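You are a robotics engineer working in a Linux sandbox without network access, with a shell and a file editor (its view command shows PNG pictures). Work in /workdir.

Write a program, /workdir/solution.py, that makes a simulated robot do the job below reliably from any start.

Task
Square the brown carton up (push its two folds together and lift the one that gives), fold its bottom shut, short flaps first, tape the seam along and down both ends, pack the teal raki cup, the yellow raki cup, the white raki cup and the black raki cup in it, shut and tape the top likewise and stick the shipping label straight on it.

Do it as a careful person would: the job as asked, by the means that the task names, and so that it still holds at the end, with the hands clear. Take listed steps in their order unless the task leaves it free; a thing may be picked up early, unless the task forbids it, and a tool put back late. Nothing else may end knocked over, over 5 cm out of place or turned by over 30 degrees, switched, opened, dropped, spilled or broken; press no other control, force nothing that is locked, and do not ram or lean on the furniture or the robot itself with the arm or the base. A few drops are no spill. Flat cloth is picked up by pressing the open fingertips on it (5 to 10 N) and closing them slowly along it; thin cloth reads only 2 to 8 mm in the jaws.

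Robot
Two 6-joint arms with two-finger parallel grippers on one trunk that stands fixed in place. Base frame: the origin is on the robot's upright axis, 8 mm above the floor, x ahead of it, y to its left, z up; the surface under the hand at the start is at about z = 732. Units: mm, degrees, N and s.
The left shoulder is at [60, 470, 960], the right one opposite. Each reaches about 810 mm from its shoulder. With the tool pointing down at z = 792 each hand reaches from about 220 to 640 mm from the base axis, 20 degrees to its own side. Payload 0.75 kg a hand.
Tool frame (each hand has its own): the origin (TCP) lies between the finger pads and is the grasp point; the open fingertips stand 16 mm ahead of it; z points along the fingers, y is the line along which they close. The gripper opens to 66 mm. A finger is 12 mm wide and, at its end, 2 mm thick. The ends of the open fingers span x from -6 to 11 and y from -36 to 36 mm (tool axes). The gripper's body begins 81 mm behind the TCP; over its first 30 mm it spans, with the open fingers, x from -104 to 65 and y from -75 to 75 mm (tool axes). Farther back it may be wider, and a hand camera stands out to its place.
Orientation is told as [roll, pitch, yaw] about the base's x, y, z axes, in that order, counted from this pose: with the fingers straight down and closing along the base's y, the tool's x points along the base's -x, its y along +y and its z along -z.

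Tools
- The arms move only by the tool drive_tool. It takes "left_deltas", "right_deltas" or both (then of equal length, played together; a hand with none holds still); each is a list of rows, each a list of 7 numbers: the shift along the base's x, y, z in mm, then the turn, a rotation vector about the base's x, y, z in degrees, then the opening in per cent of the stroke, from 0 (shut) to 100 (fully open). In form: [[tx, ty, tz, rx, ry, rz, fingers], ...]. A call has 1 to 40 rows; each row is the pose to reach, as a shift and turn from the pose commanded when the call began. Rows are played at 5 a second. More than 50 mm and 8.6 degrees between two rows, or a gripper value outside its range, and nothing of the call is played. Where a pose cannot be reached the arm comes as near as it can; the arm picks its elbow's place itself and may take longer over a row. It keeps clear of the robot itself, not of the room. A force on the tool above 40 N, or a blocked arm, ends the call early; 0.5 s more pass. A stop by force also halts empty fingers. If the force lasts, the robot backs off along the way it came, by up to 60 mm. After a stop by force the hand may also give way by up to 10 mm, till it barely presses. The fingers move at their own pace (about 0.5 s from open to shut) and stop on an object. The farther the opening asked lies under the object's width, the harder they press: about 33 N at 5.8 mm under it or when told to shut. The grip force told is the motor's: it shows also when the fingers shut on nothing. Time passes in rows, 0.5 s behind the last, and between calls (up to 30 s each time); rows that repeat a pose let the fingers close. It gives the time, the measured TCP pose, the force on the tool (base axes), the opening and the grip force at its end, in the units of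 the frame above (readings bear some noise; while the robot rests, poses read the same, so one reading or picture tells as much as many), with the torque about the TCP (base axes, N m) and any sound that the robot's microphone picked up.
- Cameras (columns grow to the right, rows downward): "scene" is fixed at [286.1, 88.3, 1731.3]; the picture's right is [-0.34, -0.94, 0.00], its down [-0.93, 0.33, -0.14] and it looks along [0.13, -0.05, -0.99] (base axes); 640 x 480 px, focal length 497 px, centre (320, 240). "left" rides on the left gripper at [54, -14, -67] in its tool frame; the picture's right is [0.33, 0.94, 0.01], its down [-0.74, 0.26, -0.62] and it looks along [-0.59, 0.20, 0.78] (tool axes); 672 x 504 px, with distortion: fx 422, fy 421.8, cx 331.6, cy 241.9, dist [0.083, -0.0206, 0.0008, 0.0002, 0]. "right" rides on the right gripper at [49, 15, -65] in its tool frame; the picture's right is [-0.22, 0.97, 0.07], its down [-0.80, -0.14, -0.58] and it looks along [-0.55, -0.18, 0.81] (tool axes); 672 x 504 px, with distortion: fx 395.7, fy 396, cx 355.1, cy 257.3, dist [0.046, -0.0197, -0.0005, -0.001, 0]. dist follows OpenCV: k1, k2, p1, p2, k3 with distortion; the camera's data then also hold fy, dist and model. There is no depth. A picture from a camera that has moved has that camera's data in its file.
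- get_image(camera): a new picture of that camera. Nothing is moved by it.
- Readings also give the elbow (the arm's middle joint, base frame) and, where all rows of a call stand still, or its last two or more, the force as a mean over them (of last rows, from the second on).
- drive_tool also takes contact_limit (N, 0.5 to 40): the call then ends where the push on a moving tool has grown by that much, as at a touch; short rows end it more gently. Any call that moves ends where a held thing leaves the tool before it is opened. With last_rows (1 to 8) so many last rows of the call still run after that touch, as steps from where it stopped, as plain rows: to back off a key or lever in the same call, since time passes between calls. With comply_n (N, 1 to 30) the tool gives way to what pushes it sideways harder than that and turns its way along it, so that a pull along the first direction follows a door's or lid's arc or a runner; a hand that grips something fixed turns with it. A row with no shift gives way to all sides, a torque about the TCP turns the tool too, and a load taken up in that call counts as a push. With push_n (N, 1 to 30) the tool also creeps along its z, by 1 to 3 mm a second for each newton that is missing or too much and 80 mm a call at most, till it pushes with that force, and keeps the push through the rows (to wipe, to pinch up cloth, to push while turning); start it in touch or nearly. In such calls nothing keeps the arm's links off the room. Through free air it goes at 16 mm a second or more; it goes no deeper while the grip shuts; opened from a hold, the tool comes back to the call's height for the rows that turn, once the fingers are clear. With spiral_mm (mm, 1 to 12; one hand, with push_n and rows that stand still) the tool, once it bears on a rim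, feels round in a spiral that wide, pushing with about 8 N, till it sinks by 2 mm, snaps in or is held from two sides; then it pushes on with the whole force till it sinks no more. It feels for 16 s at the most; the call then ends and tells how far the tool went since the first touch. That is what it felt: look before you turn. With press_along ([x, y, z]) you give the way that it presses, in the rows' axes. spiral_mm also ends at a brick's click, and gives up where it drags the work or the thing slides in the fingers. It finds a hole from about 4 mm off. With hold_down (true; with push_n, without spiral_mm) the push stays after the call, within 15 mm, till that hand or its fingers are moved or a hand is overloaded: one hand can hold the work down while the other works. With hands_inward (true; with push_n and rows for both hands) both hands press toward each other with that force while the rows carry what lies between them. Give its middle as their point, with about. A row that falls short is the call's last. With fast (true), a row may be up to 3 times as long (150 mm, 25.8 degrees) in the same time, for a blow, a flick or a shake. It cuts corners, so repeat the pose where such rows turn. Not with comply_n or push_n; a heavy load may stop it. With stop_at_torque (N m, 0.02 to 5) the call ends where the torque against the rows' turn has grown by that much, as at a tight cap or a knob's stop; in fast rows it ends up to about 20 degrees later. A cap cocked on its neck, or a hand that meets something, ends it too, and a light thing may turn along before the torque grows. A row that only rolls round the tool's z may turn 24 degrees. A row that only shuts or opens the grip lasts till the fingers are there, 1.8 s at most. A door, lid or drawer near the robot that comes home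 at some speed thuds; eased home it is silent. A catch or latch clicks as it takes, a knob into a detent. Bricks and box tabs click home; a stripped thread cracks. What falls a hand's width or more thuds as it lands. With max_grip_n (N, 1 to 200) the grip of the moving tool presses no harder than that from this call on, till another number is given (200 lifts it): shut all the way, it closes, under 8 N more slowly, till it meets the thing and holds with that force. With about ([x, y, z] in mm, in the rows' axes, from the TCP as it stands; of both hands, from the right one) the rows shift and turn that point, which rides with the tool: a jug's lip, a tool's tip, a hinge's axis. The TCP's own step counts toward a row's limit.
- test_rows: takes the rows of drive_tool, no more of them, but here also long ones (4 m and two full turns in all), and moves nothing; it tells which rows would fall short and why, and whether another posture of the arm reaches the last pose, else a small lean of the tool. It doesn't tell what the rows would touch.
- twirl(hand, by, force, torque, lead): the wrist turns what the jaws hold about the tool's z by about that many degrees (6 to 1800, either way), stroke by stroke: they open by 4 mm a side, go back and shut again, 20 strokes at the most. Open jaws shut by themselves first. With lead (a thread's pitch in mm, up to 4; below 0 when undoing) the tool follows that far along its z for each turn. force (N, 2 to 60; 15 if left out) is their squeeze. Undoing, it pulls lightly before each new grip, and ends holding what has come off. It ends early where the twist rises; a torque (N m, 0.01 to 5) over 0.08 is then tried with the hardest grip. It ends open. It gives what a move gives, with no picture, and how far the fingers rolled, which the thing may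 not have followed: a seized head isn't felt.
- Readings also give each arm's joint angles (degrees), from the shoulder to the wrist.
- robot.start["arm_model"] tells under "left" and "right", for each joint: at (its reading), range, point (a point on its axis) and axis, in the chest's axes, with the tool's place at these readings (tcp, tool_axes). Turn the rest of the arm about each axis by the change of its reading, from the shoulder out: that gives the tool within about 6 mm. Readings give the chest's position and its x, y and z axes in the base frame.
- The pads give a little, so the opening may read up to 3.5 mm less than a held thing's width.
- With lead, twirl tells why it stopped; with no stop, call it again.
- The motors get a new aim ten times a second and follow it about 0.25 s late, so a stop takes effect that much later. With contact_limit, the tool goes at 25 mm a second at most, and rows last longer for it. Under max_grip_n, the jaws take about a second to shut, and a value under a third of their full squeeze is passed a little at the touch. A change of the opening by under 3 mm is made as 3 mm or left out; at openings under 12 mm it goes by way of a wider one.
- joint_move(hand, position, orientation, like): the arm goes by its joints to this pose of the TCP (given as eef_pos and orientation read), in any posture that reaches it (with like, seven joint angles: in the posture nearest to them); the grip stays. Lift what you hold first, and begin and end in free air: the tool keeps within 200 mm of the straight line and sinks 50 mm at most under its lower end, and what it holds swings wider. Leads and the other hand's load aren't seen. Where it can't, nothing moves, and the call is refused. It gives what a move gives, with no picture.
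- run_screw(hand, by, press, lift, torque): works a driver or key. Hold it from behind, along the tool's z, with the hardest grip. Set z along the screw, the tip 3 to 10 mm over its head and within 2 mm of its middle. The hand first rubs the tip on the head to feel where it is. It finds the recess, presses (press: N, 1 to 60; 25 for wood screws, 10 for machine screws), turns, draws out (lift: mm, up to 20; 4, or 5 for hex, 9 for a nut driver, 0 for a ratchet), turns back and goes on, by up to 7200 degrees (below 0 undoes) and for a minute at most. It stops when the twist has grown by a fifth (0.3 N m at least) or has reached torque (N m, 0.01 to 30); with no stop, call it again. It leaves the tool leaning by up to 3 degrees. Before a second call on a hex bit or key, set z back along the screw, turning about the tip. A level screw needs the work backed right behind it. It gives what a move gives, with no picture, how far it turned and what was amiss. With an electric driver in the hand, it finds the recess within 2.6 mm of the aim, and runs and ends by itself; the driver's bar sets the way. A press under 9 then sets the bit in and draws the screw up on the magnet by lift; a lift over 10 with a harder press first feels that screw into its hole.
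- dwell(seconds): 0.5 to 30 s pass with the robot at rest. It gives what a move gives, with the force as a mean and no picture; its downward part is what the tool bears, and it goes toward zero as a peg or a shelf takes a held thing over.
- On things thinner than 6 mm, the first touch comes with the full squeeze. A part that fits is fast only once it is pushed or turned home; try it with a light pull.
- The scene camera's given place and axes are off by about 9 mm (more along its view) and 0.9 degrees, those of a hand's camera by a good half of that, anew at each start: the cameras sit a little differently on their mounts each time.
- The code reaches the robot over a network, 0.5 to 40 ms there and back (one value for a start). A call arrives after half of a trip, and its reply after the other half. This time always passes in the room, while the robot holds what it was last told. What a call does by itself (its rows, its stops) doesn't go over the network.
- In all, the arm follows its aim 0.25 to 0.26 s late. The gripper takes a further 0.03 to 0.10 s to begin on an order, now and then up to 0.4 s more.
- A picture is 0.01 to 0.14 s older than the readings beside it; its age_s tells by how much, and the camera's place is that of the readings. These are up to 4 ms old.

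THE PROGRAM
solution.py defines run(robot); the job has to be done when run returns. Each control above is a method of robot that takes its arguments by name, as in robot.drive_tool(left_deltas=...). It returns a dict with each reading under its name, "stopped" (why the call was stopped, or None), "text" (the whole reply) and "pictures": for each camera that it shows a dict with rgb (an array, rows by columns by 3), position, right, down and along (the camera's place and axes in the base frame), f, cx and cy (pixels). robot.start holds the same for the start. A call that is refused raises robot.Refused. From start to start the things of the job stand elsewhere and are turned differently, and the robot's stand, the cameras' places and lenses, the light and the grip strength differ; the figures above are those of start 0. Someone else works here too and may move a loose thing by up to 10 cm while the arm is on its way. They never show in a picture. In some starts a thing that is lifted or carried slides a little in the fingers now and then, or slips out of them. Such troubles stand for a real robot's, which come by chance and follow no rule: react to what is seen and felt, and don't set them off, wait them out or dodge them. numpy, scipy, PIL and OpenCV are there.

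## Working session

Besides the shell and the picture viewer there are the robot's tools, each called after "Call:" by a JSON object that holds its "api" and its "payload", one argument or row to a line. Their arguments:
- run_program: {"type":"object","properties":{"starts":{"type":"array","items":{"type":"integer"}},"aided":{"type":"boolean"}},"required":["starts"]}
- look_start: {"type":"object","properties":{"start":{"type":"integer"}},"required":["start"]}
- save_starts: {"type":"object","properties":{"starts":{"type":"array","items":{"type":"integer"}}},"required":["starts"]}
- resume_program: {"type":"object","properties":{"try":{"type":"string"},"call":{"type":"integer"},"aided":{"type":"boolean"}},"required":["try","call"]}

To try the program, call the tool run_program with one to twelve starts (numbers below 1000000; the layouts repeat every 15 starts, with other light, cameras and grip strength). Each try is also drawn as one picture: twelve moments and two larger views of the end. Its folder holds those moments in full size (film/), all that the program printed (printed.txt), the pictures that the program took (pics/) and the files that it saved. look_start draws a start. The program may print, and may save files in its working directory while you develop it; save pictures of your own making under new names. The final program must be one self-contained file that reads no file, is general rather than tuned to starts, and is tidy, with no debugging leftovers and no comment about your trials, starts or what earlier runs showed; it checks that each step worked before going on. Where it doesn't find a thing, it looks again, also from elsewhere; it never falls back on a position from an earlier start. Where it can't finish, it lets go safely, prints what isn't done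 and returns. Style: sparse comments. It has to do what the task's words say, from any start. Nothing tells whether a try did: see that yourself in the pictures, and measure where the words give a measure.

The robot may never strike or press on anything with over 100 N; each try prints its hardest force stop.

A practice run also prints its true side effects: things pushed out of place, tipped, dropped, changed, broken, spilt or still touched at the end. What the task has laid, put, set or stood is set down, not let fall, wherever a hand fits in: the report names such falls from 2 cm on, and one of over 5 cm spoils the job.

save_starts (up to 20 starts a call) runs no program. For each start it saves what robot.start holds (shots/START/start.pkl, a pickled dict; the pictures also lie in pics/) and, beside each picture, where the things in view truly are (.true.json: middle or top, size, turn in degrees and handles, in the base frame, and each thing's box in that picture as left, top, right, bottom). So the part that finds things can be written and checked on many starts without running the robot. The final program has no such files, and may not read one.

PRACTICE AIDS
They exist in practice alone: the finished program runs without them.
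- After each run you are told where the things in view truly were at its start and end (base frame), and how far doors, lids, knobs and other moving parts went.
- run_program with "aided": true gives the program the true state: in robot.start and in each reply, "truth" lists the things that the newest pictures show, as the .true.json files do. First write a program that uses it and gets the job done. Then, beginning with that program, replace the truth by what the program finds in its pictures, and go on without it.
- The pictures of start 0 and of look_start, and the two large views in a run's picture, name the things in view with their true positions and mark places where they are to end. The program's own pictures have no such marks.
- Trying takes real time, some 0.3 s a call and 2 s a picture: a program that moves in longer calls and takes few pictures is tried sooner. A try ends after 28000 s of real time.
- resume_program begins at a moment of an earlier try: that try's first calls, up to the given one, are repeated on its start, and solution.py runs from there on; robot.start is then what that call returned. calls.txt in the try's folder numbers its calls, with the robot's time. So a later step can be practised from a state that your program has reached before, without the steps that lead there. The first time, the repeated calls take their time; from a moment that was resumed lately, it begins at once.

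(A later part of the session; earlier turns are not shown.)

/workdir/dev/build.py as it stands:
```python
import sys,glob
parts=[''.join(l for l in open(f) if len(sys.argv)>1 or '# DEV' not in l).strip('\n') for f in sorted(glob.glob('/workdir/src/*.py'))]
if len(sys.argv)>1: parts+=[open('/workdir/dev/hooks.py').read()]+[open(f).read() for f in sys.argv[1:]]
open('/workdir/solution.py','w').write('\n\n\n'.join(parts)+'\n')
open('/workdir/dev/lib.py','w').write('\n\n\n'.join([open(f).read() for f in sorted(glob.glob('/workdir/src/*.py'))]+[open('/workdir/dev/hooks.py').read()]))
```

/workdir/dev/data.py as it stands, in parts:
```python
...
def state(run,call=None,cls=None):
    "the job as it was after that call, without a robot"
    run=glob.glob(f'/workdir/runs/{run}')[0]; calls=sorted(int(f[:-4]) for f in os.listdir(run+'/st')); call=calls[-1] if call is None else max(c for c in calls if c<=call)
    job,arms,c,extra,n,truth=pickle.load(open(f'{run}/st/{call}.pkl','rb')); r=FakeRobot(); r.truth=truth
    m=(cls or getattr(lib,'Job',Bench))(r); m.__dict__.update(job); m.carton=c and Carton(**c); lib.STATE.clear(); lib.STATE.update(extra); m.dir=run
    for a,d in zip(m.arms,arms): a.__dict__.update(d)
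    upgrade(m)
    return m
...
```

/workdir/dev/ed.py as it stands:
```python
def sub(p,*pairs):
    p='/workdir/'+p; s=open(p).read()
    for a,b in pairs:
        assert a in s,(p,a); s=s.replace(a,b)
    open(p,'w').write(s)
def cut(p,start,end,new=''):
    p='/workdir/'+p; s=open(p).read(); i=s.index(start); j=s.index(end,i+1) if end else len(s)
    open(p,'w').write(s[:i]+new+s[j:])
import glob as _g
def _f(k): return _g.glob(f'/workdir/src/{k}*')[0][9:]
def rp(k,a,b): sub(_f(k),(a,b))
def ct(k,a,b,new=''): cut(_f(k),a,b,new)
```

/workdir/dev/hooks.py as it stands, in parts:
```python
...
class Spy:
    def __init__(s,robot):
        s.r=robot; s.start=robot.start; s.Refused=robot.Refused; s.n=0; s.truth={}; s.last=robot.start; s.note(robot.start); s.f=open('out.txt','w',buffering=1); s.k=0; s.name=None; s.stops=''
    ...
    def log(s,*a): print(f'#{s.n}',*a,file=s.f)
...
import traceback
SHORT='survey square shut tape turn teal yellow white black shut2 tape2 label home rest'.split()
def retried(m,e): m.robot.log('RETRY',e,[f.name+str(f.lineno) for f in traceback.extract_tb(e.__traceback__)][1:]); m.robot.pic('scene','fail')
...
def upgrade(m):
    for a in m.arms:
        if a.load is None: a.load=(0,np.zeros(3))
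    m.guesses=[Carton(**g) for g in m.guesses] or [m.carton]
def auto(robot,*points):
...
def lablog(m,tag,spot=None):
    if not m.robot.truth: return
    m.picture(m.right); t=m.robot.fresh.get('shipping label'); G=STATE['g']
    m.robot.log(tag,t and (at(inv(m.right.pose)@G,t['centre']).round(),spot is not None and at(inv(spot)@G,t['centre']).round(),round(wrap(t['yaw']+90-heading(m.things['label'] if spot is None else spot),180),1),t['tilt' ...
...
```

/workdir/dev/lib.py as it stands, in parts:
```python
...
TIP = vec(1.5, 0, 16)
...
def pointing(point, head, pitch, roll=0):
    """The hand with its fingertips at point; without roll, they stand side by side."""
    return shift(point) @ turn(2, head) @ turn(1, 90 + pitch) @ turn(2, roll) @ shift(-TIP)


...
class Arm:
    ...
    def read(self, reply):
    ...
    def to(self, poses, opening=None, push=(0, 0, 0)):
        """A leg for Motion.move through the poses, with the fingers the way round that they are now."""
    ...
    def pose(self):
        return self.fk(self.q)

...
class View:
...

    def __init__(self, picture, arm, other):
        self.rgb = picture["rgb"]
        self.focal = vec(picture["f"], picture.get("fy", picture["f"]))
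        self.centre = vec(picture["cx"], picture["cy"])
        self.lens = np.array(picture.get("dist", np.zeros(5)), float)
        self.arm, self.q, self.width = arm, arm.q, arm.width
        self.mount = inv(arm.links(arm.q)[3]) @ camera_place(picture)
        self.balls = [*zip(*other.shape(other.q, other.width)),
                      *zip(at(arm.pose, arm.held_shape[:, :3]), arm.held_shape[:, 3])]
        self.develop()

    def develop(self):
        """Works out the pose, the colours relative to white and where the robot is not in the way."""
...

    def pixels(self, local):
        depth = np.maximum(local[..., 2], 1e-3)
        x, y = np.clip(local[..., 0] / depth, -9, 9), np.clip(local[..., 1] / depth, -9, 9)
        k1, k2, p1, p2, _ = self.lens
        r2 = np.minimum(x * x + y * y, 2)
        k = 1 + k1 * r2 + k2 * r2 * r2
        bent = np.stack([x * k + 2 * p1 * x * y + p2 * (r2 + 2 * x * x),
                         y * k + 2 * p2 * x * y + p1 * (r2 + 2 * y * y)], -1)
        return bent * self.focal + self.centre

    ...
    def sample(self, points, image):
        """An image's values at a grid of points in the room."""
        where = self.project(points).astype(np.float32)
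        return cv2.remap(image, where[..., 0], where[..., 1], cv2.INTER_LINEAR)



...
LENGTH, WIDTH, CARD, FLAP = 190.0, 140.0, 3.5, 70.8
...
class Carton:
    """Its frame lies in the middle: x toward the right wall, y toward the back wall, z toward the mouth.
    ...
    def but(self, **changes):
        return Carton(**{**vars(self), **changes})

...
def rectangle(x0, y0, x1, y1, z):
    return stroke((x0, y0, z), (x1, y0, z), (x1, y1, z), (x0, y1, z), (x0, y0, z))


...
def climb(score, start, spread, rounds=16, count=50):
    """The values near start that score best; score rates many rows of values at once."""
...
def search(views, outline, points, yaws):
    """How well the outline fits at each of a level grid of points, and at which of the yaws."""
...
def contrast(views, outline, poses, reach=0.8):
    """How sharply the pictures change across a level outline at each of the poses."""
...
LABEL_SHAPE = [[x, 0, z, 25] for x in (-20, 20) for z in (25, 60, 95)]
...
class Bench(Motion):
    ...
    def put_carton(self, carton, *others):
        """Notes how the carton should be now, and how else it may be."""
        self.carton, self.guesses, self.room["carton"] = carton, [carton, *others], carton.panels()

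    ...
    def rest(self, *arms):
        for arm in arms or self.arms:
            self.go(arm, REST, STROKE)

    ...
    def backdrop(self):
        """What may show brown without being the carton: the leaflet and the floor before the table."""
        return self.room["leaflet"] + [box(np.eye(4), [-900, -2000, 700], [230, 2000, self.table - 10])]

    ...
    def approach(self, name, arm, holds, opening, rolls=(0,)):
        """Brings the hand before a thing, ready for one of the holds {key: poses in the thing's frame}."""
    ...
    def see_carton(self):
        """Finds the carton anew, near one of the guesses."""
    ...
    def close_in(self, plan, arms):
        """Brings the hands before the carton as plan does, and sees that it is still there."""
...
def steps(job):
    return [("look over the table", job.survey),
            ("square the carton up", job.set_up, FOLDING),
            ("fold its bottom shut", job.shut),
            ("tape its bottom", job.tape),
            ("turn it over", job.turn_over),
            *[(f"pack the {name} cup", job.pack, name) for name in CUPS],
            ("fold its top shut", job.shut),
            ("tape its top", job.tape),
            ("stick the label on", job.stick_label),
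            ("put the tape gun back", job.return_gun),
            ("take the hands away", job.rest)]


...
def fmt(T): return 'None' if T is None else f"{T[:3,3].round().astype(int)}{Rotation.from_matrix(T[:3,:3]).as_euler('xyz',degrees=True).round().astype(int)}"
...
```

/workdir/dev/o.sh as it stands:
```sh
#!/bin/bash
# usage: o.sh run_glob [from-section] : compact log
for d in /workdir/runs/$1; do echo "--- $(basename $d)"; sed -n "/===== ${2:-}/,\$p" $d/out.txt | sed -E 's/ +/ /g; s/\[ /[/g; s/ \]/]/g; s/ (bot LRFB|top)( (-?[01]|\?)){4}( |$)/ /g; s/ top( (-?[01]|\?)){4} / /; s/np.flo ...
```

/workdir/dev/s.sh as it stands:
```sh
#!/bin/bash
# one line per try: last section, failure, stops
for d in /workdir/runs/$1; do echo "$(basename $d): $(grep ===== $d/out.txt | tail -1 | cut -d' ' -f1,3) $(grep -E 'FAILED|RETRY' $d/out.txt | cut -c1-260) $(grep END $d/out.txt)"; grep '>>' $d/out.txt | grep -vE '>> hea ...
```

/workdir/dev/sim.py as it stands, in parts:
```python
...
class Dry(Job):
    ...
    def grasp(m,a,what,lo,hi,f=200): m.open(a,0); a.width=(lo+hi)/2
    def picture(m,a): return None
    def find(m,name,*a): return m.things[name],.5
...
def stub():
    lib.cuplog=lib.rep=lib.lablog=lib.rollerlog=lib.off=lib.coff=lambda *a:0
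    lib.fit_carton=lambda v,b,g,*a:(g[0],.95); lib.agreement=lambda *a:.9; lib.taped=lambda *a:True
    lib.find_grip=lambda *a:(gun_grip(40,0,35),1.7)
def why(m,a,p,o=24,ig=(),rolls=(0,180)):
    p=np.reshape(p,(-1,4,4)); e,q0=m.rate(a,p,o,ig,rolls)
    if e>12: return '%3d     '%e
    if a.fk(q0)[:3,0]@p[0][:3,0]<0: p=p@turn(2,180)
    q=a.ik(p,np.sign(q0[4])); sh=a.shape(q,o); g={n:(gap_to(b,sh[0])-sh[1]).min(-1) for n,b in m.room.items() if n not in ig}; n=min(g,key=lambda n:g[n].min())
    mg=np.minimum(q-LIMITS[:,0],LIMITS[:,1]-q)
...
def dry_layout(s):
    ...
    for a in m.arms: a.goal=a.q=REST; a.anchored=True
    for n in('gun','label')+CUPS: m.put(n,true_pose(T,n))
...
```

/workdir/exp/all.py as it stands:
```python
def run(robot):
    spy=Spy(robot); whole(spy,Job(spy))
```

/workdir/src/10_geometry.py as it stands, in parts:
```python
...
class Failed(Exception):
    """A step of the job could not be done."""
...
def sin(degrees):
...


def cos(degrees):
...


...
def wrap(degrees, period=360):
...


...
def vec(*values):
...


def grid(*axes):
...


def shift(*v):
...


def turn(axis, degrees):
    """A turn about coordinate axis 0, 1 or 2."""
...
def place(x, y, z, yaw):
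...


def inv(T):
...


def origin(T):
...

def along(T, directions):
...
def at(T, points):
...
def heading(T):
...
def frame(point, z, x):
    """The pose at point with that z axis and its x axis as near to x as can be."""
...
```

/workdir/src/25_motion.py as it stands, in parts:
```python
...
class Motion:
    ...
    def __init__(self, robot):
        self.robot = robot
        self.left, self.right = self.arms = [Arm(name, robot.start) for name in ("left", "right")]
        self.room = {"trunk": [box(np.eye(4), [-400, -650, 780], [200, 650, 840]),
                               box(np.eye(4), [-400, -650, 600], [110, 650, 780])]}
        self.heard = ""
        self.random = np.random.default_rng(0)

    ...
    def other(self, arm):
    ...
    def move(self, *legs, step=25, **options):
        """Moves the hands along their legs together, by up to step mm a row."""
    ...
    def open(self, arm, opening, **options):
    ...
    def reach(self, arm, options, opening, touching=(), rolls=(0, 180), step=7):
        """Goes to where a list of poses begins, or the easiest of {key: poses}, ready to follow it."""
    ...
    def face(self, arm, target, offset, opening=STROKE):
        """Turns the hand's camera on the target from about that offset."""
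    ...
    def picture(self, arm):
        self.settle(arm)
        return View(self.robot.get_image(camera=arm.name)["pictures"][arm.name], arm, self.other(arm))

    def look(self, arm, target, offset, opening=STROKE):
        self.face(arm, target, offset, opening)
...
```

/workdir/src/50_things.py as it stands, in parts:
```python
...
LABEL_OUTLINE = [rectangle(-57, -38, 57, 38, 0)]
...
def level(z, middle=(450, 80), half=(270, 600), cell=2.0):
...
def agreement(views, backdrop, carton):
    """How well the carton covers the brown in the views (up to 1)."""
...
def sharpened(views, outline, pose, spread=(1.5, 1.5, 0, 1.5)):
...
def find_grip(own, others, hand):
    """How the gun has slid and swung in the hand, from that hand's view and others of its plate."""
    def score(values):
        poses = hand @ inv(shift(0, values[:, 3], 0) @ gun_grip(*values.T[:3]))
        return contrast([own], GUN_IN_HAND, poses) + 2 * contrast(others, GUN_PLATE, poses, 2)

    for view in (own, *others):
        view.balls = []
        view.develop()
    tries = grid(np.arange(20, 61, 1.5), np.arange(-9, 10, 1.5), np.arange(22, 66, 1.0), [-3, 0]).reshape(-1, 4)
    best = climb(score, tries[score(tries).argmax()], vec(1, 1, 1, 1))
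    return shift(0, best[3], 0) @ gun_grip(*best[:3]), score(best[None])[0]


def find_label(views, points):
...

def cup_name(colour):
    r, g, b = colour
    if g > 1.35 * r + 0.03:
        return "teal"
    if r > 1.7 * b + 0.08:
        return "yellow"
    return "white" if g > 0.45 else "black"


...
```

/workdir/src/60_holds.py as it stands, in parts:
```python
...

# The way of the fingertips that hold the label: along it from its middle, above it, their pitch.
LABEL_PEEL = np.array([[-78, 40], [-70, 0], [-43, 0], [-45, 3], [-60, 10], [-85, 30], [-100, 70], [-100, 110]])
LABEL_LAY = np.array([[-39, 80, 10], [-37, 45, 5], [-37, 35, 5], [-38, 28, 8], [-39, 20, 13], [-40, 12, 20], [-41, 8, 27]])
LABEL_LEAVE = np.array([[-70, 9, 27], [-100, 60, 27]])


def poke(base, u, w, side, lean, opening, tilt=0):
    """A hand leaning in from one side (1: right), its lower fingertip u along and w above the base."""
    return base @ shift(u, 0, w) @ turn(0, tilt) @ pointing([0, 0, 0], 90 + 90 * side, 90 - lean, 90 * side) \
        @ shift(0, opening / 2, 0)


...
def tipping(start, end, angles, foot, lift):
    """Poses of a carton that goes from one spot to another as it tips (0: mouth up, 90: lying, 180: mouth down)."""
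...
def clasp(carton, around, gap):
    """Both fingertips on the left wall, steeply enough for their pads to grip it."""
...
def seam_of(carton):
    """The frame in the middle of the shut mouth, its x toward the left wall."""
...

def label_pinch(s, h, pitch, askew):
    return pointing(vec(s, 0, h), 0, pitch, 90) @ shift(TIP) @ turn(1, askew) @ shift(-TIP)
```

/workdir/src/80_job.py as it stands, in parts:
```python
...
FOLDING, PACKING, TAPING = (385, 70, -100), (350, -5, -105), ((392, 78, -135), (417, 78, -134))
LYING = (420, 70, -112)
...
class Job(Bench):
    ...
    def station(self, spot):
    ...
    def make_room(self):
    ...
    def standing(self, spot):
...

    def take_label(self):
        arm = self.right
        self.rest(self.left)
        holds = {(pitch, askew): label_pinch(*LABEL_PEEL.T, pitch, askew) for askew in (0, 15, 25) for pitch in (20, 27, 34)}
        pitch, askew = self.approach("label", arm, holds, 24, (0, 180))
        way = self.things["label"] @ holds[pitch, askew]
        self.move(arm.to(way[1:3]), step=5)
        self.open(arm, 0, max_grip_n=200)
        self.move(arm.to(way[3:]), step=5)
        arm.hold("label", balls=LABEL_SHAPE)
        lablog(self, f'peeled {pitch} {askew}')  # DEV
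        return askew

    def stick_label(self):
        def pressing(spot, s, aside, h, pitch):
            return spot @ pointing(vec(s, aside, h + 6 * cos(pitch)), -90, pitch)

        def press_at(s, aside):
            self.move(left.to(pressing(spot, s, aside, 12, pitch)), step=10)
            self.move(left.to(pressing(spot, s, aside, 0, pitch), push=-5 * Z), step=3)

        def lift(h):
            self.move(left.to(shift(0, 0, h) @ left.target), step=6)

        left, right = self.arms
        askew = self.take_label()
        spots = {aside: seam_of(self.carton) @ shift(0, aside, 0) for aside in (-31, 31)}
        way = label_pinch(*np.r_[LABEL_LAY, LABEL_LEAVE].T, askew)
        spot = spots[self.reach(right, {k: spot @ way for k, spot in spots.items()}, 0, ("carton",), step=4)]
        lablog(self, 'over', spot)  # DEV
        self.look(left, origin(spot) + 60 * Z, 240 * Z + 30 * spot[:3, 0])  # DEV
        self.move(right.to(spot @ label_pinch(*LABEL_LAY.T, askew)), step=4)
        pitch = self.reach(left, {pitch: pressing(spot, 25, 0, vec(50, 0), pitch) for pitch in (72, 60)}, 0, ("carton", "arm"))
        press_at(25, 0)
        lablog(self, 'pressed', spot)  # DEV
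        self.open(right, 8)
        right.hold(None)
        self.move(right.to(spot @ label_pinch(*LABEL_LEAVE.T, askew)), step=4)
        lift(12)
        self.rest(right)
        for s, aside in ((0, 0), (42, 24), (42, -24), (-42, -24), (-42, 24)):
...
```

View /workdir/view/a.png

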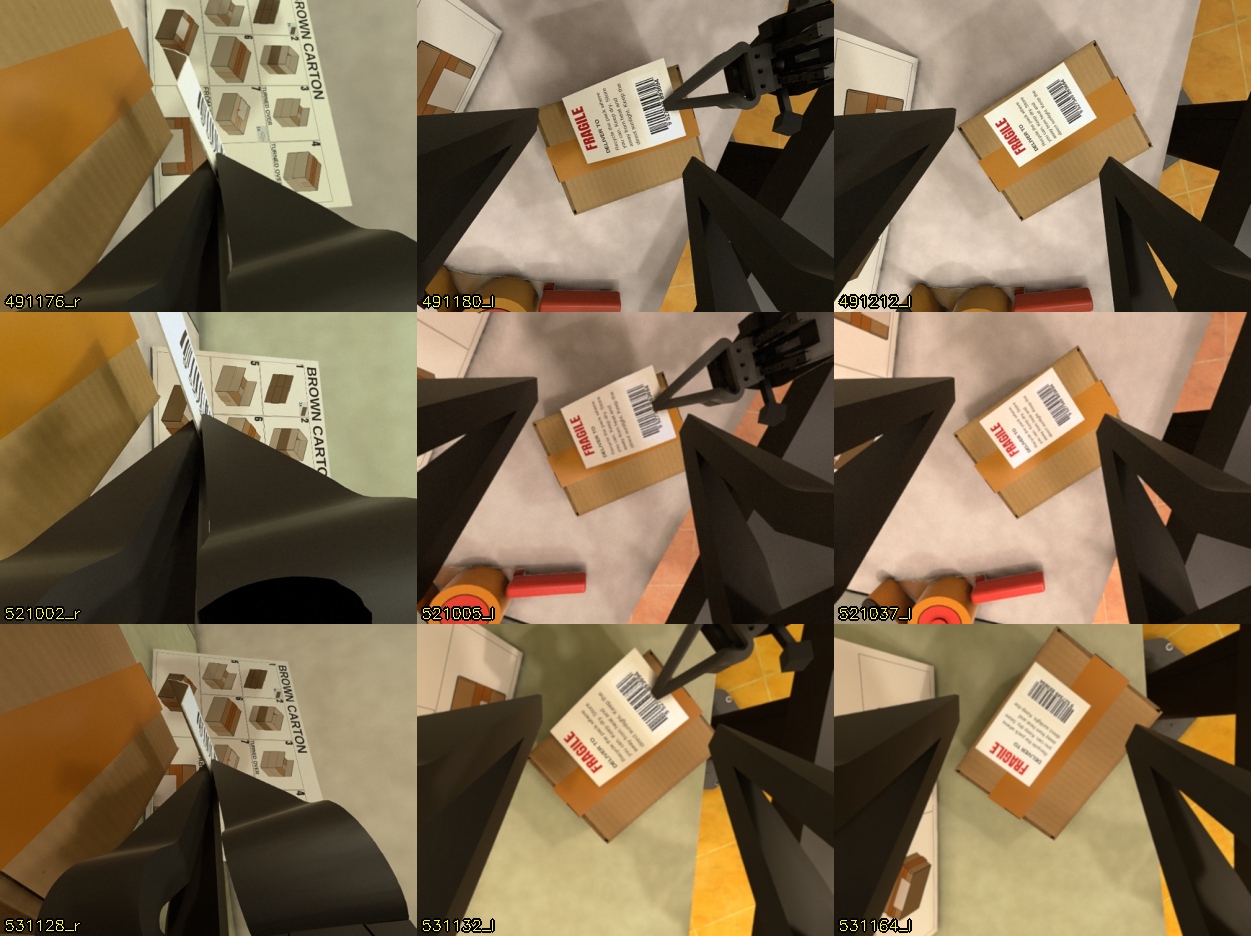

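```bash
cd /workdir && python - <<'E'
import sys; sys.path.insert(0,'dev')
from ed import *
rp('30','def __init__(self, picture, arm, other):','def __init__(self, picture, arm, other, blind=()):')
rp('30','''self.balls = [*zip(*other''','''self.balls = [*blind, *zip(*other''')
rp('30','''    def pixels(self''','''    def unmask(self):
        self.balls = []
        self.develop()

    def pixels(self''')
rp('25','''arm, self.other(arm))

    def look''','''arm, self.other(arm), self.blind)

    def look''')
rp('25','''        self.heard = ""
        self.random''','''        self.heard, self.blind = "", []
        self.random''')
rp('50','''        view.balls = []
        view.develop()
''','''        view.unmask()
''')
rp('50','''def cup_name(''','''def label_pinch(s, aside, h, pitch, askew):
    """A hand on the label's end, in the label's frame."""
    return pointing(vec(s, aside, h), 0, pitch, 90) @ shift(TIP) @ turn(1, askew) @ shift(-TIP)


def find_pinch(view, hand):
    """How far the label has slid along and aside and turned in the hand, and how well it shows."""
    def poses(values):
        s, aside, askew, droop = values.T
        return hand @ inv(label_pinch(s - 43, aside, 0, -droop, askew))

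    def score(values, reach):
        margin = at(poses(values), rectangle(-53, -35, 53, 35, 0))
        return contrast([view], LABEL_OUTLINE, poses(values), reach) - view.sample(margin, brown).mean(-1)

    view.unmask()
    brown = np.float32(view.tones[..., 0] > 1.3 * view.tones[..., 2])
    tries = grid(np.arange(-12, 7, 3), np.arange(-12, 13, 3), np.arange(-40, 41, 2), [16]).reshape(-1, 4)
    best = climb(lambda values: score(values, 1.2), tries[score(tries, 3).argmax()], vec(1.5, 1.5, 1.5, 3))
    return best[:3], score(best[None], 1.2)[0]


def cup_name(''')
ct('60','\n\ndef label_pinch',None)
ct('60','# The way of the fingertips that hold the label','\n\ndef poke','''# The way of the fingertips that hold the label: along it from its middle, above it, their pitch.
LABEL_PEEL = np.array([[-78, 40], [-70, 0], [-43, 0], [-45, 3], [-60, 10], [-85, 30], [-100, 70], [-100, 110]])
LABEL_LAY = np.array([[-39, 80, 10], [-37, 45, 5], [-37, 35, 5], [-38, 28, 8], [-39, 20, 13], [-40, 12, 20], [-41, 8, 27],
                      [-70, 9, 27], [-100, 60, 27]])
''')
ct('80','    def take_label',None,'''    def take_label(self):
        arm, (s, h) = self.right, LABEL_PEEL.T
        self.rest(self.left)
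        holds = {(pitch, askew): label_pinch(s, 0, h, pitch, askew) for askew in (0, 15, 25) for pitch in (20, 27, 34)}
        hold = holds[self.approach("label", arm, holds, 24, (0, 180))]
        way = self.things["label"] @ hold
        self.move(arm.to(way[1:3]), step=5)
        self.open(arm, 0, max_grip_n=200)
        self.move(arm.to(way[3:]), step=5)
        arm.hold("label", balls=LABEL_SHAPE)
        lablog(self, 'peeled')  # DEV

    def stick_label(self):
        def plan(carton):
            spots = {aside: seam_of(carton) @ shift(0, aside, 0) for aside in (-26, 26)}
            spot = spots[self.reach(right, {k: spot @ straight for k, spot in spots.items()}, 0, ("carton", "arm"), step=4)]
            self.face(left, origin(spot) + 60 * Z, along(spot, [30, 0, 240]))
            return spot

        left, right = self.arms
        s, h, pitch = LABEL_LAY.T
        straight = label_pinch(s, 0, h, pitch, 0)
        if not right.held:
            self.take_label()
        spot = self.close_in(plan, [left])
        roll = 180 * (right.pose[:3, 0] @ (spot @ straight[0])[:3, 0] < 0)
        (slid, aside, askew), fit = find_pinch(self.picture(left), right.pose @ turn(2, roll))
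        lablog(self, f'over {slid:.1f} {aside:.1f} {askew:.1f} fit {fit:.2f}', spot)  # DEV
        if fit < 0.3:
            right.hold(None)
            raise Failed("the label is not in the hand")
        way = spot @ label_pinch(s + slid, aside, h, pitch, askew)
        self.reach(right, way, 0, ("carton", "arm"), step=4)
        self.move(right.to(way[:-2]), step=4)
        self.dab_label(spot, [(25, 0)])
        self.open(right, 8)
        right.hold(None)
        self.blind = [(point, 32) for point in at(spot, grid([-35, 0, 35], [-18, 18], [0]).reshape(-1, 3))]
        self.move(right.to(way[-2:]), step=4)
        self.move(left.to(shift(0, 0, 50) @ left.target), step=6)

    def dab_label(self, label, points):
        """Presses on the points in turn, and stays on the last."""
        s, aside, h = np.vstack([(*points[0], 50), *[(*point, h) for point in points for h in (12, 0, 12)]]).T
        ways = {pitch: label @ pointing(vec(s, aside, h + 6 * cos(pitch)), -90, pitch) for pitch in (72, 60)}
        way = ways[self.reach(self.left, ways, 0, ("carton", "arm"))]
        for k in range(2, len(way), 3):
            self.move(self.left.to(way[k - 2:k]), step=8)
            self.move(self.left.to(way[k], push=-5 * Z), step=3)

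    def see_label(self):
        """The label's pose on the carton; it has to lie straight and within the top."""
        top, (x, y) = seam_of(self.carton), vec(LENGTH, WIDTH) / 2 + CARD
        views = [self.look(self.left, origin(top), vec(*eye)) for eye in ((0, 0, 280), (-90, 100, 280))]
        for view in views:
            view.unmask()
        top = sharpened(views, [rectangle(-x, -y, x, y, 0)], top, (3, 3, 0, 2))
        label, fit = find_label(views, level(top[2, 3], origin(top)[:2], (130, 130)))
        label = inv(top) @ label
        crooked = wrap(heading(label), 180)
        self.robot.log('label', origin(label), round(crooked, 1), round(fit, 2)); lablog(self, 'true', top)  # DEV
        if fit < 0.2 or abs(crooked) > 8 or (np.abs(at(label, LABEL_OUTLINE[0])[:, :2]) > [x + 2, y + 2]).any():
            raise Failed("the label does not lie straight on the carton")
        return top @ place(*origin(label), crooked)

    def smooth_label(self):
        self.rest(self.right)
        self.dab_label(self.see_label(), [(0, 0), (42, 24), (42, -24), (-42, -24), (-42, 24)])
        self.move(self.left.to(shift(0, 0, 50) @ self.left.target), step=6)
        self.see_label()
''')
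rp('90','''job.stick_label),
''','''job.stick_label),
            ("smooth the label down", job.smooth_label),
''')
sub('dev/hooks.py',('label home rest','label smooth home rest'),("m.guesses=[Carton(**g)","m.__dict__.setdefault('blind',[]); m.guesses=[Carton(**g)"))
sub('dev/sim.py',("    lib.find_grip=","    lib.find_pinch=lambda *a:(np.zeros(3),1)\n    lib.find_grip="),("    def picture(m,a)","    def see_label(m): m.look(m.left,origin(seam_of(m.carton)),280*Z); return seam_of(m.carton)@shift(0,-26,0)\n    def picture(m,a)"))
E
python dev/build.py exp/all.py
./p <<'E'
import re
lib.lablog=lambda *a:0
for r in('49','52','53'):
    t=open(f'/workdir/runs/095_start{r}/out.txt').read(); a,b,c=[int(re.search(r'#(\d+) '+k,t)[1]) for k in('peeled','over','done')]
    m=state('095_start'+r,b); v=views(m,b+1,b+6)[0]; R=m.right; H=R.pose; spot=seam_of(m.carton)
    if H[:3,0]@(spot@label_pinch(0,0,0,10,0))[:3,0]<0: H=H@turn(2,180)
    print(agreement([v],m.backdrop(),m.carton),find_pinch(v,H),find_pinch(v,H@shift(TIP)@turn(1,20)@shift(-TIP)@shift(4,0,-5)))
    V=views(m,c+1,c+9)[:2]; print('absent',find_pinch(V[0],shift(along(spot,[0,50,0]))@H)[1]); it=iter(V); m.look=lambda *a:next(it)
    try: m.see_label()
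    except Failed as e: print(e)
E
```

```text
0.9147012131211191 (array([-3. ,  0.5, -0.6]), np.float32(0.9106563)) (array([-8.9,  2.6, 19.3]), np.float32(0.9055372))
absent -0.1254254
label [  4.2 -33.3   0. ] 4.5 0.63
the label does not lie straight on the carton
0.9324521918097196 (array([ 0.7, -2.6,  0.1]), np.float32(0.76289594)) (array([-5.2, -0.5, 20.1]), np.float32(0.7397384))
absent -0.13734014
label [ -1. -35.   0.] -1.4 0.66
0.9198451541437996 (array([-0.8,  0.2, -0. ]), np.float32(0.87914413)) (array([-6.6,  2.2, 20. ]), np.float32(0.86650276))
absent -0.16555431
label [  2.7 -35.    0. ] 0.3 0.66
```

```bash
cd /workdir && python - <<'E'
import sys; sys.path.insert(0,'dev')
from ed import *
ct('80','        top, (x, y) = seam_of(self.carton), vec','        label, fit = find_label(views, level(top','''        views = self.see_carton()
        for view in views:
            view.unmask()
        top = seam_of(self.carton)
''')
rp('80','> [x + 2, y + 2]).any()','> vec(LENGTH, WIDTH) / 2 + CARD).any()')
rp('80','''        if fit < 0.2 or abs(crooked) > 8 or (np.abs(at(label, LABEL_OUTLINE[0])[:, :2]) > vec(LENGTH, WIDTH) / 2 + CARD).any():''','''        overhang = np.abs(at(label, LABEL_OUTLINE[0])[:, :2]) - vec(LENGTH, WIDTH) / 2 - CARD
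        if fit < 0.2 or abs(crooked) > 8 or overhang.max() > 0:''')
E
python dev/build.py exp/all.py; cd dev; (OMP_NUM_THREADS=1 python sim.py 'range(0,15,2)' >/tmp/a.txt 2>&1 & OMP_NUM_THREADS=1 python sim.py 'range(1,15,2)' > /tmp/b.txt 2>&1; wait; cat /tmp/a.txt /tmp/b.txt | cut -c1-250 | sed -E 's/ calls.*//' | tr '\n' ';')
```

```text
layout 0 414;layout 2 422;  tight left lay_down/close_in/plan 10   0j4@0 ;layout 4 389;  tight left take_gun/approach/come 49   3j5@1 ;  tight left take_gun/approach/come 49   3j5@1 ;layout 6 396;layout 8 395;  tight left take_gun/approach/come 49   3sg0  ;  tight left take_gun/approach/come 49   3sg0  ;layout 10 376;layout 12 377;  tight left take_gun/approach/come 75   0j5@0 ;  tight left attempt/return_gun/lay_gun 0   0j5@0 ;layout 14 421;layout 1 379;  tight left lay_down/close_in/plan 10   0j4@0 ;layout 3 374;  tight left lay_down/close_in/plan 10   0gun11;  tight left guarded/attempt/tape 0   3lea18;layout 5 423;layout 7 389;  tight left take_gun/approach/come 75   2tru1 ;  tight left attempt/return_gun/lay_gun 0   2tru1 ;layout 9 410;layout 11 413;layout 13 386;
```

```bash
cd /workdir/dev && python - <<'E'
from sim import *
for s in (3,4,5,9,14,7):
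    m=dry_layout(s); m.tight=-9; m.make_room(); m.rest(); c=m.standing(TAPING[0]); c=Carton(c.pose@turn(0,180),90,sealed=True); m.put_carton(c)
    here=place(*origin(c.pose)[:2],m.table,heading(c.pose)); way=tipping(here,m.station(LYING),np.linspace(180,90,7),c.foot,0)
    way=c.but(pose=np.r_[way[[0,0,0]],shift(0,0,15)@way,way[[-1,-1]]]); gaps=np.r_[25,8,np.zeros(9),20]
    print(s,fmt(m.things['gun']),*[f"{a}:{why(m,m.left,clasp(way,a,gaps),50,('carton','arm'))}" for a in(70,50,30,10,-10,-30,-50,-70)])
E
```

```text
3 [386 360 769][0 0 6] 70:  6gun11 50:  1j4@0  30:  1j4@0  10:  0j4@0  -10:  0gun11 -30: -6gun0  -50:-10gun2  -70: -1gun1 
4 [340 360 761][ 0  0 10] 70:  7gun11 50:  1j4@0  30:  1j4@0  10:  0j4@0  -10:  0gun11 -30: -6gun0  -50:-10gun0  -70: -2gun0 
5 [360 500 767][  0   0 -30] 70:  8lea0  50:  4lea0  30:  3gun11 10:  0gun11 -10: -2gun11 -30: -6gun0  -50:-10gun2  -70: -1gun2 
9 [340 380 763][ 0  0 10] 70:  7j1@11 50: 10gun11 30: 11j1@0  10: 10j1@0  -10:  5gun0  -30: -6gun0  -50:-10gun0  -70: -2gun0 
14 [360 480 772][  0   0 -20] 70:  8j1@11 50: 12      30: 12      10: 11j1@0  -10:  5gun1  -30:-10gun0  -50:-10gun0  -70:  0gun1 
7 [420 360 779][ 0  0 40] 70:  9j1@11 50: 12      30: 13      10: 12      -10: 10j1@0  -30:  7j1@0  -50:  3j1@0  -70:  0j1@0 
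```

```bash
cd /workdir && python - <<'E'
import sys; sys.path.insert(0,'dev')
from ed import *
rp('60','pointing(vec(-45, 0, 3 + gap), around, 77)','pointing(vec(max(-45, 25 * sin(around) - 61), 0, 3 + gap), around, 77)')
rp('80','for around in (10, -10, -30)','for around in (10, -10, 30, 50, 70)')
rp('25','''            if ease > 0:
                ease = min(ease, self.clearance''','''            if ease > -2:
                ease = min(ease, self.clearance''')
rp('25','''            if ease > 0:
                rated''','''            if ease > -2:
                rated''')
E
python dev/build.py exp/all.py; cd dev; (python sim.py '[3]' & python sim.py '[5]'; wait)
```

```text
  tight left lay_down/close_in/plan 30   3gun11
  tight left guarded/attempt/tape 0   3lea18
layout 5 423 calls 31 s
layout 3 374 calls 32 s
```

Call:
{"api": "run_program", "payload": {
  "starts": [54,55,56,59],
  "aided": true
}}

```text
start 54: the program ran to its end; ended at 1977 s after 849 calls; force stops 0; side effects: none; picture: runs/096_start54/film.png
truly, at the start (base frame, mm): brown carton middle [360.0, 185.0, 736.0], turned -86.0 degrees; teal raki cup middle [441.0, -218.0, 759.0], turned -174.0 degrees; brown carton inside top [321.0, 182.0, 808.0], turned -86.0 degrees; yellow raki cup middle [533.0, -28.0, 759.0], turned -179.0 degrees; white raki cup middle [356.0, -90.0, 759.0], turned -73.0 degrees; black raki cup middle [349.0, -220.0, 759.0], turned -17.0 degrees; shipping label middle [546.0, -266.0, 809.0], turned -91.0 degrees; brown carton back wall middle [370.0, 45.0, 745.0], turned to 178.0 degrees (shut 90.0, open 0.0); brown carton back bottom flap middle [289.0, 39.0, 745.0], turned to 0.0 degrees (shut 90.0, open 0.0); brown carton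 left wall middle [358.0, 210.0, 742.0], turned to 2.0 degrees (shut 90.0, open 0.0); brown carton front bottom flap middle [279.0, 179.0, 736.0], turned to 0.0 degrees (shut 90.0, open 0.0); brown carton left bottom flap middle [281.0, 204.0, 742.0], turned to 0.0 degrees (shut 90.0, open 0.0); brown carton right wall middle [372.0, 20.0, 738.0], turned to 2.0 degrees (shut 90.0, open 0.0); brown carton back top flap middle [451.0, 51.0, 745.0], turned to 0.0 degrees (shut 90.0, open 0.0); brown carton left top flap middle [436.0, 215.0, 742.0], turned to 0.0 degrees (shut 90.0, open 0.0); brown carton front top flap middle [441.0, 191.0, 736.0], turned to 0.0 degrees (shut 90.0, open 0.0)
truly, at the end (base frame, mm): brown carton middle [471.0, 32.0, 782.0], turned -134.0 degrees; shipping label middle [440.0, 68.0, 829.0], turned -44.0 degrees; clay rosette middle [299.0, 645.0, 761.0], turned -85.0 degrees; red tape gun middle [395.0, 426.0, 763.0], turned -6.0 degrees; clay leaf middle [385.0, 653.0, 762.0], turned -85.0 degrees; loop handle middle [471.0, 661.0, 772.0], turned 5.0 degrees; slate slab middle [381.0, 693.0, 746.0], turned -85.0 degrees; blue t-shirt middle [564.0, -588.0, 761.0], its own corners (two of the hem, then the upper outer ends) [[511.0, -616.0, 740.0], [532.0, -567.0, 736.0], [576.0, -621.0, 735.0], [549.0, -443.0, 741.0]], the middle of its top edge [600.0, -547.0, 736.0], 20% lying open
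truly, parts that move: brown carton back wall turns from 90 (shut) to 0 (open) degrees: 178 at the start, 45 to 178 on the way, 90.3 at the end; brown carton back bottom flap turns from 90 (shut) to 0 (open) degrees: 0 at the start, -9 to 90.4 on the way, 90 at the end; brown carton left wall turns from 90 (shut) to 0 (open) degrees: 2 at the start, 2 to 135 on the way, 89.7 at the end; brown carton front bottom flap turns from 90 (shut) to 0 (open) degrees: 0 at the start, 0 to 90.3 on the way, 90 at the end; brown carton left bottom flap turns from 90 (shut) to 0 (open) degrees: 0 at the start, 0 to 104.3 on the way, 89.7 at the end; brown carton right wall turns from 90 (shut) to 0 (open) degrees: 2 at the start, 2 to 135 on the way, 89.7 at the end; brown carton back top flap turns from 90 (shut) to 0 (open) degrees: 0 at the start, -3.9 to 90.3 on the way, 90.2 at the end; brown carton left top flap turns from 90 (shut) to 0 (open) degrees: 0 at the start, 0 to 103.3 on the way, 89.9 at the end

start 55: the program ran to its end; ended at 1832 s after 779 calls; force stops 0; side effects: none; picture: runs/096_start55/film.png
truly, at the start (base frame, mm): brown carton middle [445.0, 216.0, 736.0], turned -46.0 degrees; teal raki cup middle [511.0, -132.0, 759.0], turned 174.0 degrees; brown carton inside top [416.0, 189.0, 808.0], turned -46.0 degrees; yellow raki cup middle [383.0, -344.0, 759.0], turned 33.0 degrees; white raki cup middle [429.0, -16.0, 759.0], turned -61.0 degrees; black raki cup middle [330.0, -137.0, 759.0], turned 114.0 degrees; shipping label middle [552.0, -290.0, 810.0], turned -76.0 degrees; brown carton left bottom flap middle [372.0, 181.0, 743.0], turned to 0.0 degrees (shut 90.0, open 0.0); brown carton front bottom flap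 middle [386.0, 160.0, 736.0], turned to -0.0 degrees (shut 90.0, open 0.0); brown carton back bottom flap middle [483.0, 59.0, 745.0], turned to 0.0 degrees (shut 90.0, open 0.0); brown carton left wall middle [428.0, 234.0, 743.0], turned to 2.0 degrees (shut 90.0, open 0.0); brown carton right bottom flap middle [503.0, 43.0, 739.0], turned to -0.0 degrees (shut 90.0, open 0.0); brown carton back wall middle [542.0, 115.0, 745.0], turned to 178.0 degrees (shut 90.0, open 0.0); brown carton left top flap middle [484.0, 288.0, 743.0], turned to 0.0 degrees (shut 90.0, open 0.0); brown carton front top flap middle [504.0, 272.0, 736.0], turned to -0.0 degrees (shut 90.0, open 0.0); brown carton back top flap middle [600.0, 171.0, 745.0], turned to 0.0 degrees (shut 90.0, open 0.0)
truly, at the end (base frame, mm): brown carton middle [480.0, 25.0, 782.0], turned -134.0 degrees; shipping label middle [449.0, 58.0, 829.0], turned -44.0 degrees; blue t-shirt middle [490.0, -612.0, 761.0], its own corners (two of the hem, then the upper outer ends) [[433.0, -629.0, 740.0], [463.0, -585.0, 736.0], [496.0, -646.0, 736.0], [503.0, -466.0, 742.0]], the middle of its top edge [533.0, -578.0, 736.0], 20% lying open; red tape gun middle [568.0, 460.0, 763.0], turned -9.0 degrees; slate slab middle [552.0, 682.0, 746.0], turned -96.0 degrees
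truly, parts that move: brown carton left bottom flap turns from 90 (shut) to 0 (open) degrees: 0 at the start, 0 to 105.9 on the way, 89.7 at the end; brown carton front bottom flap turns from 90 (shut) to 0 (open) degrees: -0 at the start, -0.6 to 90.3 on the way, 90 at the end; brown carton back bottom flap turns from 90 (shut) to 0 (open) degrees: 0 at the start, -10.3 to 90.3 on the way, 90 at the end; brown carton left wall turns from 90 (shut) to 0 (open) degrees: 2 at the start, 2 to 135 on the way, 89.6 at the end; brown carton right bottom flap turns from 90 (shut) to 0 (open) degrees: -0 at the start, -0.1 to 104.9 on the way, 89.7 at the end; brown carton back wall turns from 90 (shut) to 0 (open) degrees: 178 at the start, 45 to 178 on the way, 90.4 at the end; brown carton left top flap turns from 90 (shut) to 0 (open) degrees: 0 at the start, 0 to 104.7 on the way, 89.9 at the end; brown carton front top flap turns from 90 (shut) to 0 (open) degrees: -0 at the start, -5 to 90.3 on the way, 90.3 at the end

start 56: the program ran to its end; ended at 719 s after 324 calls; force stops 0; side effects: none; picture: runs/096_start56/film.png
truly, at the start (base frame, mm): brown carton middle [459.0, 250.0, 747.0], turned -61.0 degrees; teal raki cup middle [561.0, -29.0, 770.0], turned -171.0 degrees; brown carton inside top [424.0, 231.0, 818.0], turned -61.0 degrees; yellow raki cup middle [312.0, 23.0, 770.0], turned -32.0 degrees; white raki cup middle [291.0, -247.0, 770.0], turned -114.0 degrees; black raki cup middle [327.0, -100.0, 770.0], turned -91.0 degrees; shipping label middle [521.0, -149.0, 820.0], turned -108.0 degrees; brown carton left bottom flap middle [379.0, 234.0, 753.0], turned to 0.0 degrees (shut 90.0, open 0.0); brown carton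 front bottom flap middle [388.0, 210.0, 747.0], turned to 0.0 degrees (shut 90.0, open 0.0); brown carton back bottom flap middle [456.0, 88.0, 756.0], turned to 0.0 degrees (shut 90.0, open 0.0); brown carton left wall middle [446.0, 272.0, 753.0], turned to 2.0 degrees (shut 90.0, open 0.0); brown carton right bottom flap middle [472.0, 68.0, 749.0], turned to -0.0 degrees (shut 90.0, open 0.0); brown carton back wall middle [527.0, 128.0, 756.0], turned to 178.0 degrees (shut 90.0, open 0.0); brown carton left top flap middle [514.0, 310.0, 753.0], turned to 0.0 degrees (shut 90.0, open 0.0); brown carton front top flap middle [530.0, 290.0, 747.0], turned to 0.0 degrees (shut 90.0, open 0.0); brown carton back top flap middle [598.0, 168.0, 756.0], turned to 0.0 degrees (shut 90.0, open 0.0)
truly, at the end (base frame, mm): brown carton middle [447.0, 59.0, 861.0], turned -108.0 degrees; teal raki cup middle [517.0, -280.0, 770.0], turned -144.0 degrees; brown carton inside top [515.0, 37.0, 901.0], turned -108.0 degrees; yellow raki cup middle [377.0, -301.0, 770.0], turned -108.0 degrees; white raki cup middle [291.0, -247.0, 770.0], turned -114.0 degrees; black raki cup middle [399.0, -226.0, 770.0], turned -78.0 degrees; shipping label middle [521.0, -149.0, 820.0], turned -108.0 degrees; red tape gun middle [463.0, 495.0, 774.0], turned -11.0 degrees; blue t-shirt middle [474.0, -583.0, 771.0], its own corners (two of the hem, then the upper outer ends) [[419.0, -605.0, 751.0], [445.0, -559.0, 747.0], [483.0, -616.0, 746.0], [473.0, -437.0, 752.0]], the middle of its top edge [514.0, -545.0, 747.0], 20% lying open
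truly, parts that move: brown carton left bottom flap turns from 90 (shut) to 0 (open) degrees: 0 at the start, 0 to 0.7 on the way, 0.7 at the end; brown carton front bottom flap turns from 90 (shut) to 0 (open) degrees: 0 at the start, 0 to 1 on the way, 1 at the end; brown carton back bottom flap turns from 90 (shut) to 0 (open) degrees: 0 at the start, -13.2 to 2.5 on the way, -5.6 at the end; brown carton left wall turns from 90 (shut) to 0 (open) degrees: 2 at the start, 2 to 135 on the way, 84.1 at the end; brown carton right bottom flap turns from 90 (shut) to 0 (open) degrees: -0 at the start, -0.1 to -0 on the way, -0.1 at the end; brown carton back wall turns from 90 (shut) to 0 (open) degrees: 178 at the start, 45 to 178 on the way, 95.9 at the end; brown carton left top flap turns from 90 (shut) to 0 (open) degrees: 0 at the start, 0 to 0.4 on the way, 0.3 at the end; brown carton front top flap turns from 90 (shut) to 0 (open) degrees: 0 at the start, 0 to 1.1 on the way, 1.1 at the end

start 59: the program ran to its end; ended at 1954 s after 848 calls; force stops 0; side effects: none; picture: runs/096_start59/film.png
truly, at the start (base frame, mm): teal raki cup middle [333.0, -139.0, 768.0], turned -117.0 degrees; brown carton inside top [418.0, 145.0, 817.0], turned -109.0 degrees; yellow raki cup middle [431.0, -168.0, 768.0], turned -6.0 degrees; white raki cup middle [345.0, -245.0, 768.0], turned 53.0 degrees; black raki cup middle [589.0, -82.0, 768.0], turned -60.0 degrees; shipping label middle [578.0, -266.0, 818.0], turned -86.0 degrees; brown carton right wall middle [402.0, -24.0, 747.0], turned to 2.0 degrees (shut 90.0, open 0.0); brown carton right top flap middle [475.0, -49.0, 747.0], turned to -0.0 degrees (shut 90.0, open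 0.0); brown carton back wall middle [410.0, 0.0, 754.0], turned to 178.0 degrees (shut 90.0, open 0.0); brown carton back top flap middle [487.0, -26.0, 754.0], turned to 0.0 degrees (shut 90.0, open 0.0); brown carton back bottom flap middle [333.0, 26.0, 754.0], turned to 0.0 degrees (shut 90.0, open 0.0); label feeder middle [604.0, -264.0, 781.0], turned -86.0 degrees; brown carton front bottom flap middle [378.0, 159.0, 745.0], turned to 0.0 degrees (shut 90.0, open 0.0); brown carton left bottom flap middle [390.0, 181.0, 751.0], turned to 0.0 degrees (shut 90.0, open 0.0); brown carton left wall middle [463.0, 156.0, 751.0], turned to 2.0 degrees (shut 90.0, open 0.0); brown carton front top flap middle [532.0, 106.0, 745.0], turned to 0.0 degrees (shut 90.0, open 0.0)
truly, at the end (base frame, mm): brown carton middle [473.0, 31.0, 791.0], turned -133.0 degrees; shipping label middle [439.0, 66.0, 838.0], turned -43.0 degrees; red tape gun middle [465.0, 413.0, 772.0], turned -7.0 degrees; blue t-shirt middle [495.0, -630.0, 770.0], its own corners (two of the hem, then the upper outer ends) [[439.0, -650.0, 749.0], [466.0, -605.0, 745.0], [502.0, -664.0, 744.0], [500.0, -484.0, 750.0]], the middle of its top edge [536.0, -594.0, 745.0], 20% lying open; slate slab middle [488.0, 665.0, 755.0], turned -93.0 degrees
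truly, parts that move: brown carton right wall turns from 90 (shut) to 0 (open) degrees: 2 at the start, 2 to 92 on the way, 89.7 at the end; brown carton right top flap turns from 90 (shut) to 0 (open) degrees: -0 at the start, -0.1 to 107.1 on the way, 90 at the end; brown carton back wall turns from 90 (shut) to 0 (open) degrees: 178 at the start, 45 to 178 on the way, 90.3 at the end; brown carton back top flap turns from 90 (shut) to 0 (open) degrees: 0 at the start, -14.9 to 90.3 on the way, 90.2 at the end; brown carton back bottom flap turns from 90 (shut) to 0 (open) degrees: 0 at the start, -10 to 90.3 on the way, 90 at the end; brown carton front bottom flap turns from 90 (shut) to 0 (open) degrees: 0 at the start, -1.5 to 90.3 on the way, 90 at the end; brown carton left bottom flap turns from 90 (shut) to 0 (open) degrees: 0 at the start, 0 to 104.8 on the way, 89.7 at the end; brown carton left wall turns from 90 (shut) to 0 (open) degrees: 2 at the start, 2 to 135 on the way, 89.7 at the end
```

```bash
cd /workdir && cat > dev/k.sh <<'E'
#!/bin/bash
# key figures per try
for d in /workdir/runs/$1; do echo -n "$(basename $d | cut -d_ -f2): "; sed -E 's/ +/ /g; s/\[ /[/g; s/\.( |\])/\1/g; s/\.0 / /g' $d/out.txt | python3 -c "
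import sys,re
o=[]
for l in sys.stdin:
    l=l.strip(); w=l.split()
    if len(w)<3: continue
    if w[1]=='crack': o.append('crack'+w[-1])
    if w[1]=='grip': o.append('|'+w[5]+'/'+w[-1]+' f'+w[6])
    if re.search(r'^#\d+ (-110 -\d+ -29|110 -30 66)',l): k=re.search(r'true (\[[^]]*\])',l)[1]; o[-1:]=[k] if o[-1].startswith('[-') and k[1]=='-' else o[-1:]+[k]
    if w[1]=='red': v=eval(l[l.index('['):]); o.append(f'red{min(v)}/{len(v)}')
    if w[1]=='over': o.append('|'+' '.join(w[2:7]))
    if w[1]=='label': o.append(l[l.index('['):])
print(*o)"; done
E
chmod +x dev/k.sh; dev/s.sh '096_*' 3 | cut -c1-260; dev/k.sh '096_*'; dev/o.sh 096_start56 square | tail -16 | cut -c1-170
```

```text
096_start54: #847 rest #656 RETRY stopped in row 9 (left hand): the held thing left the tool; the commanded pose is now the measured one ['tape2040', 'take_gun1714', 'move437', 'play423'] #849 END t 1977.5 cpu 110
#656 >> stopped in row 9 (left hand): the held thing left the tool; the commanded pose is now the measured one
096_start55: #777 rest  #779 END t 1832.4 cpu 113
096_start56: #111 square #263 RETRY the left hand has no room to work ['set_up1885', 'lead1860', 'close_in1418', 'plan1856', 'reach498', 'choose392']
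#283 RETRY the left hand has no room to work ['set_up1885', 'lead1860', 'close_in1418', 'plan1856', 'reach498', 'choose392']
#301 RETRY the left hand has no room to work ['set_up1885', 'lead1860', 'close_in1418', 'plan1856', 'reach498', 'choose392']
#321 RETRY the left hand has no room to work ['set_up1885', 'lead1860', 'close_in1418', 'plan1856', 'reach498', 'choose392']
#324 FAILED the left hand has no room to work #324 END t 718.7 cpu 58
096_start59: #846 rest  #848 END t 1954.0 cpu 99
start54: crack24.9 |p35/p35.5 f1.81 [-110 -3 -40] [112 -2 -40] red105/17 |p44.9/p46.3 f1.92 [-111 -4 -43] [112 -4 -43] red109/17 |8.3 4.3 0.3 fit 0.90 [4 -23.4 0 ] -0.2 0.75 [3.8 -23.3 0 ] -0.2 0.75
start55: crack24.8 |p50.9/p51.8 f1.85 [-111 -4 -39] [112 -18 -45] red117/17 |p48.7/p48.9 f1.95 [-110 -3 -40] [114 -4 -43] red110/17 |-2.1 -0.2 0.3 fit 0.87 [2.6 -27.5 0 ] 0.4 0.68 [2.2 -27.8 0 ] 0.3 0.68
start56: crack25.7
start59: crack24.5 |p48.1/p48.6 f1.7 [-110 -5 -41] [112 -13 -38] red106/17 |p47.8/p47.9 f1.71 [-110 -7 -40] [112 -2 -40] red108/17 |0 2.5 -0.4 fit 0.81 [2.1 -21.8 0 ] 0.1 0.72 [2.1 -21.8 0 ] -0 0.72
#191 close in 0.99
#202 crack [9.9 0.2 9.5 329.8 8.1] 25.7
#236 carton [435 82 814][90 0 -117] 90 [0 0 0 0] 0.98 off[1.5 0.2 -0.9 -0.1 -0.1 0.3] true 90 [0 -0.1 0.5 0]
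#242 close in 0.96
#244 grasp carton's flap left 12.0
#247 down wall 83 83 97 bot LRFB 0 -0 1 -7 [373 79 846][-67 0 -104] L e[12 -4 45] F[6 -3 22] w5
#262 carton [516 31 858][0 0 -108] 85 [0 0 0 0] 0.95 off[2.7 0.3 0.5 0 -0 0.3] true 84 [1 -0.1 -5.6 0.7]
#263 RETRY the left hand has no room to work ['set_up1885', 'lead1860', 'close_in1418', 'plan1856', 'reach498', 'choose392']
#282 carton [516 30 858][0 0 -107] 84 [0 0 0 0] 0.9 off[2.8 -0.6 0.5 -0.1 -0 0.5] true 84 [1 -0.1 -5.6 0.7]
#283 RETRY the left hand has no room to work ['set_up1885', 'lead1860', 'close_in1418', 'plan1856', 'reach498', 'choose392']
#300 carton [516 30 858][0 0 -108] 84 [0 0 0 0] 0.9 off[2.9 -0.6 0.5 -0.1 -0 0.3] true 84 [1 -0.1 -5.6 0.7]
#301 RETRY the left hand has no room to work ['set_up1885', 'lead1860', 'close_in1418', 'plan1856', 'reach498', 'choose392']
#320 carton [516 30 858][0 0 -108] 84 [0 0 0 0] 0.9 off[2.9 -0.6 0.5 -0.1 -0 0.4] true 84 [1 -0.1 -5.6 0.7]
#321 RETRY the left hand has no room to work ['set_up1885', 'lead1860', 'close_in1418', 'plan1856', 'reach498', 'choose392']
#324 FAILED the left hand has no room to work
#324 END t 718.7 cpu 58
```

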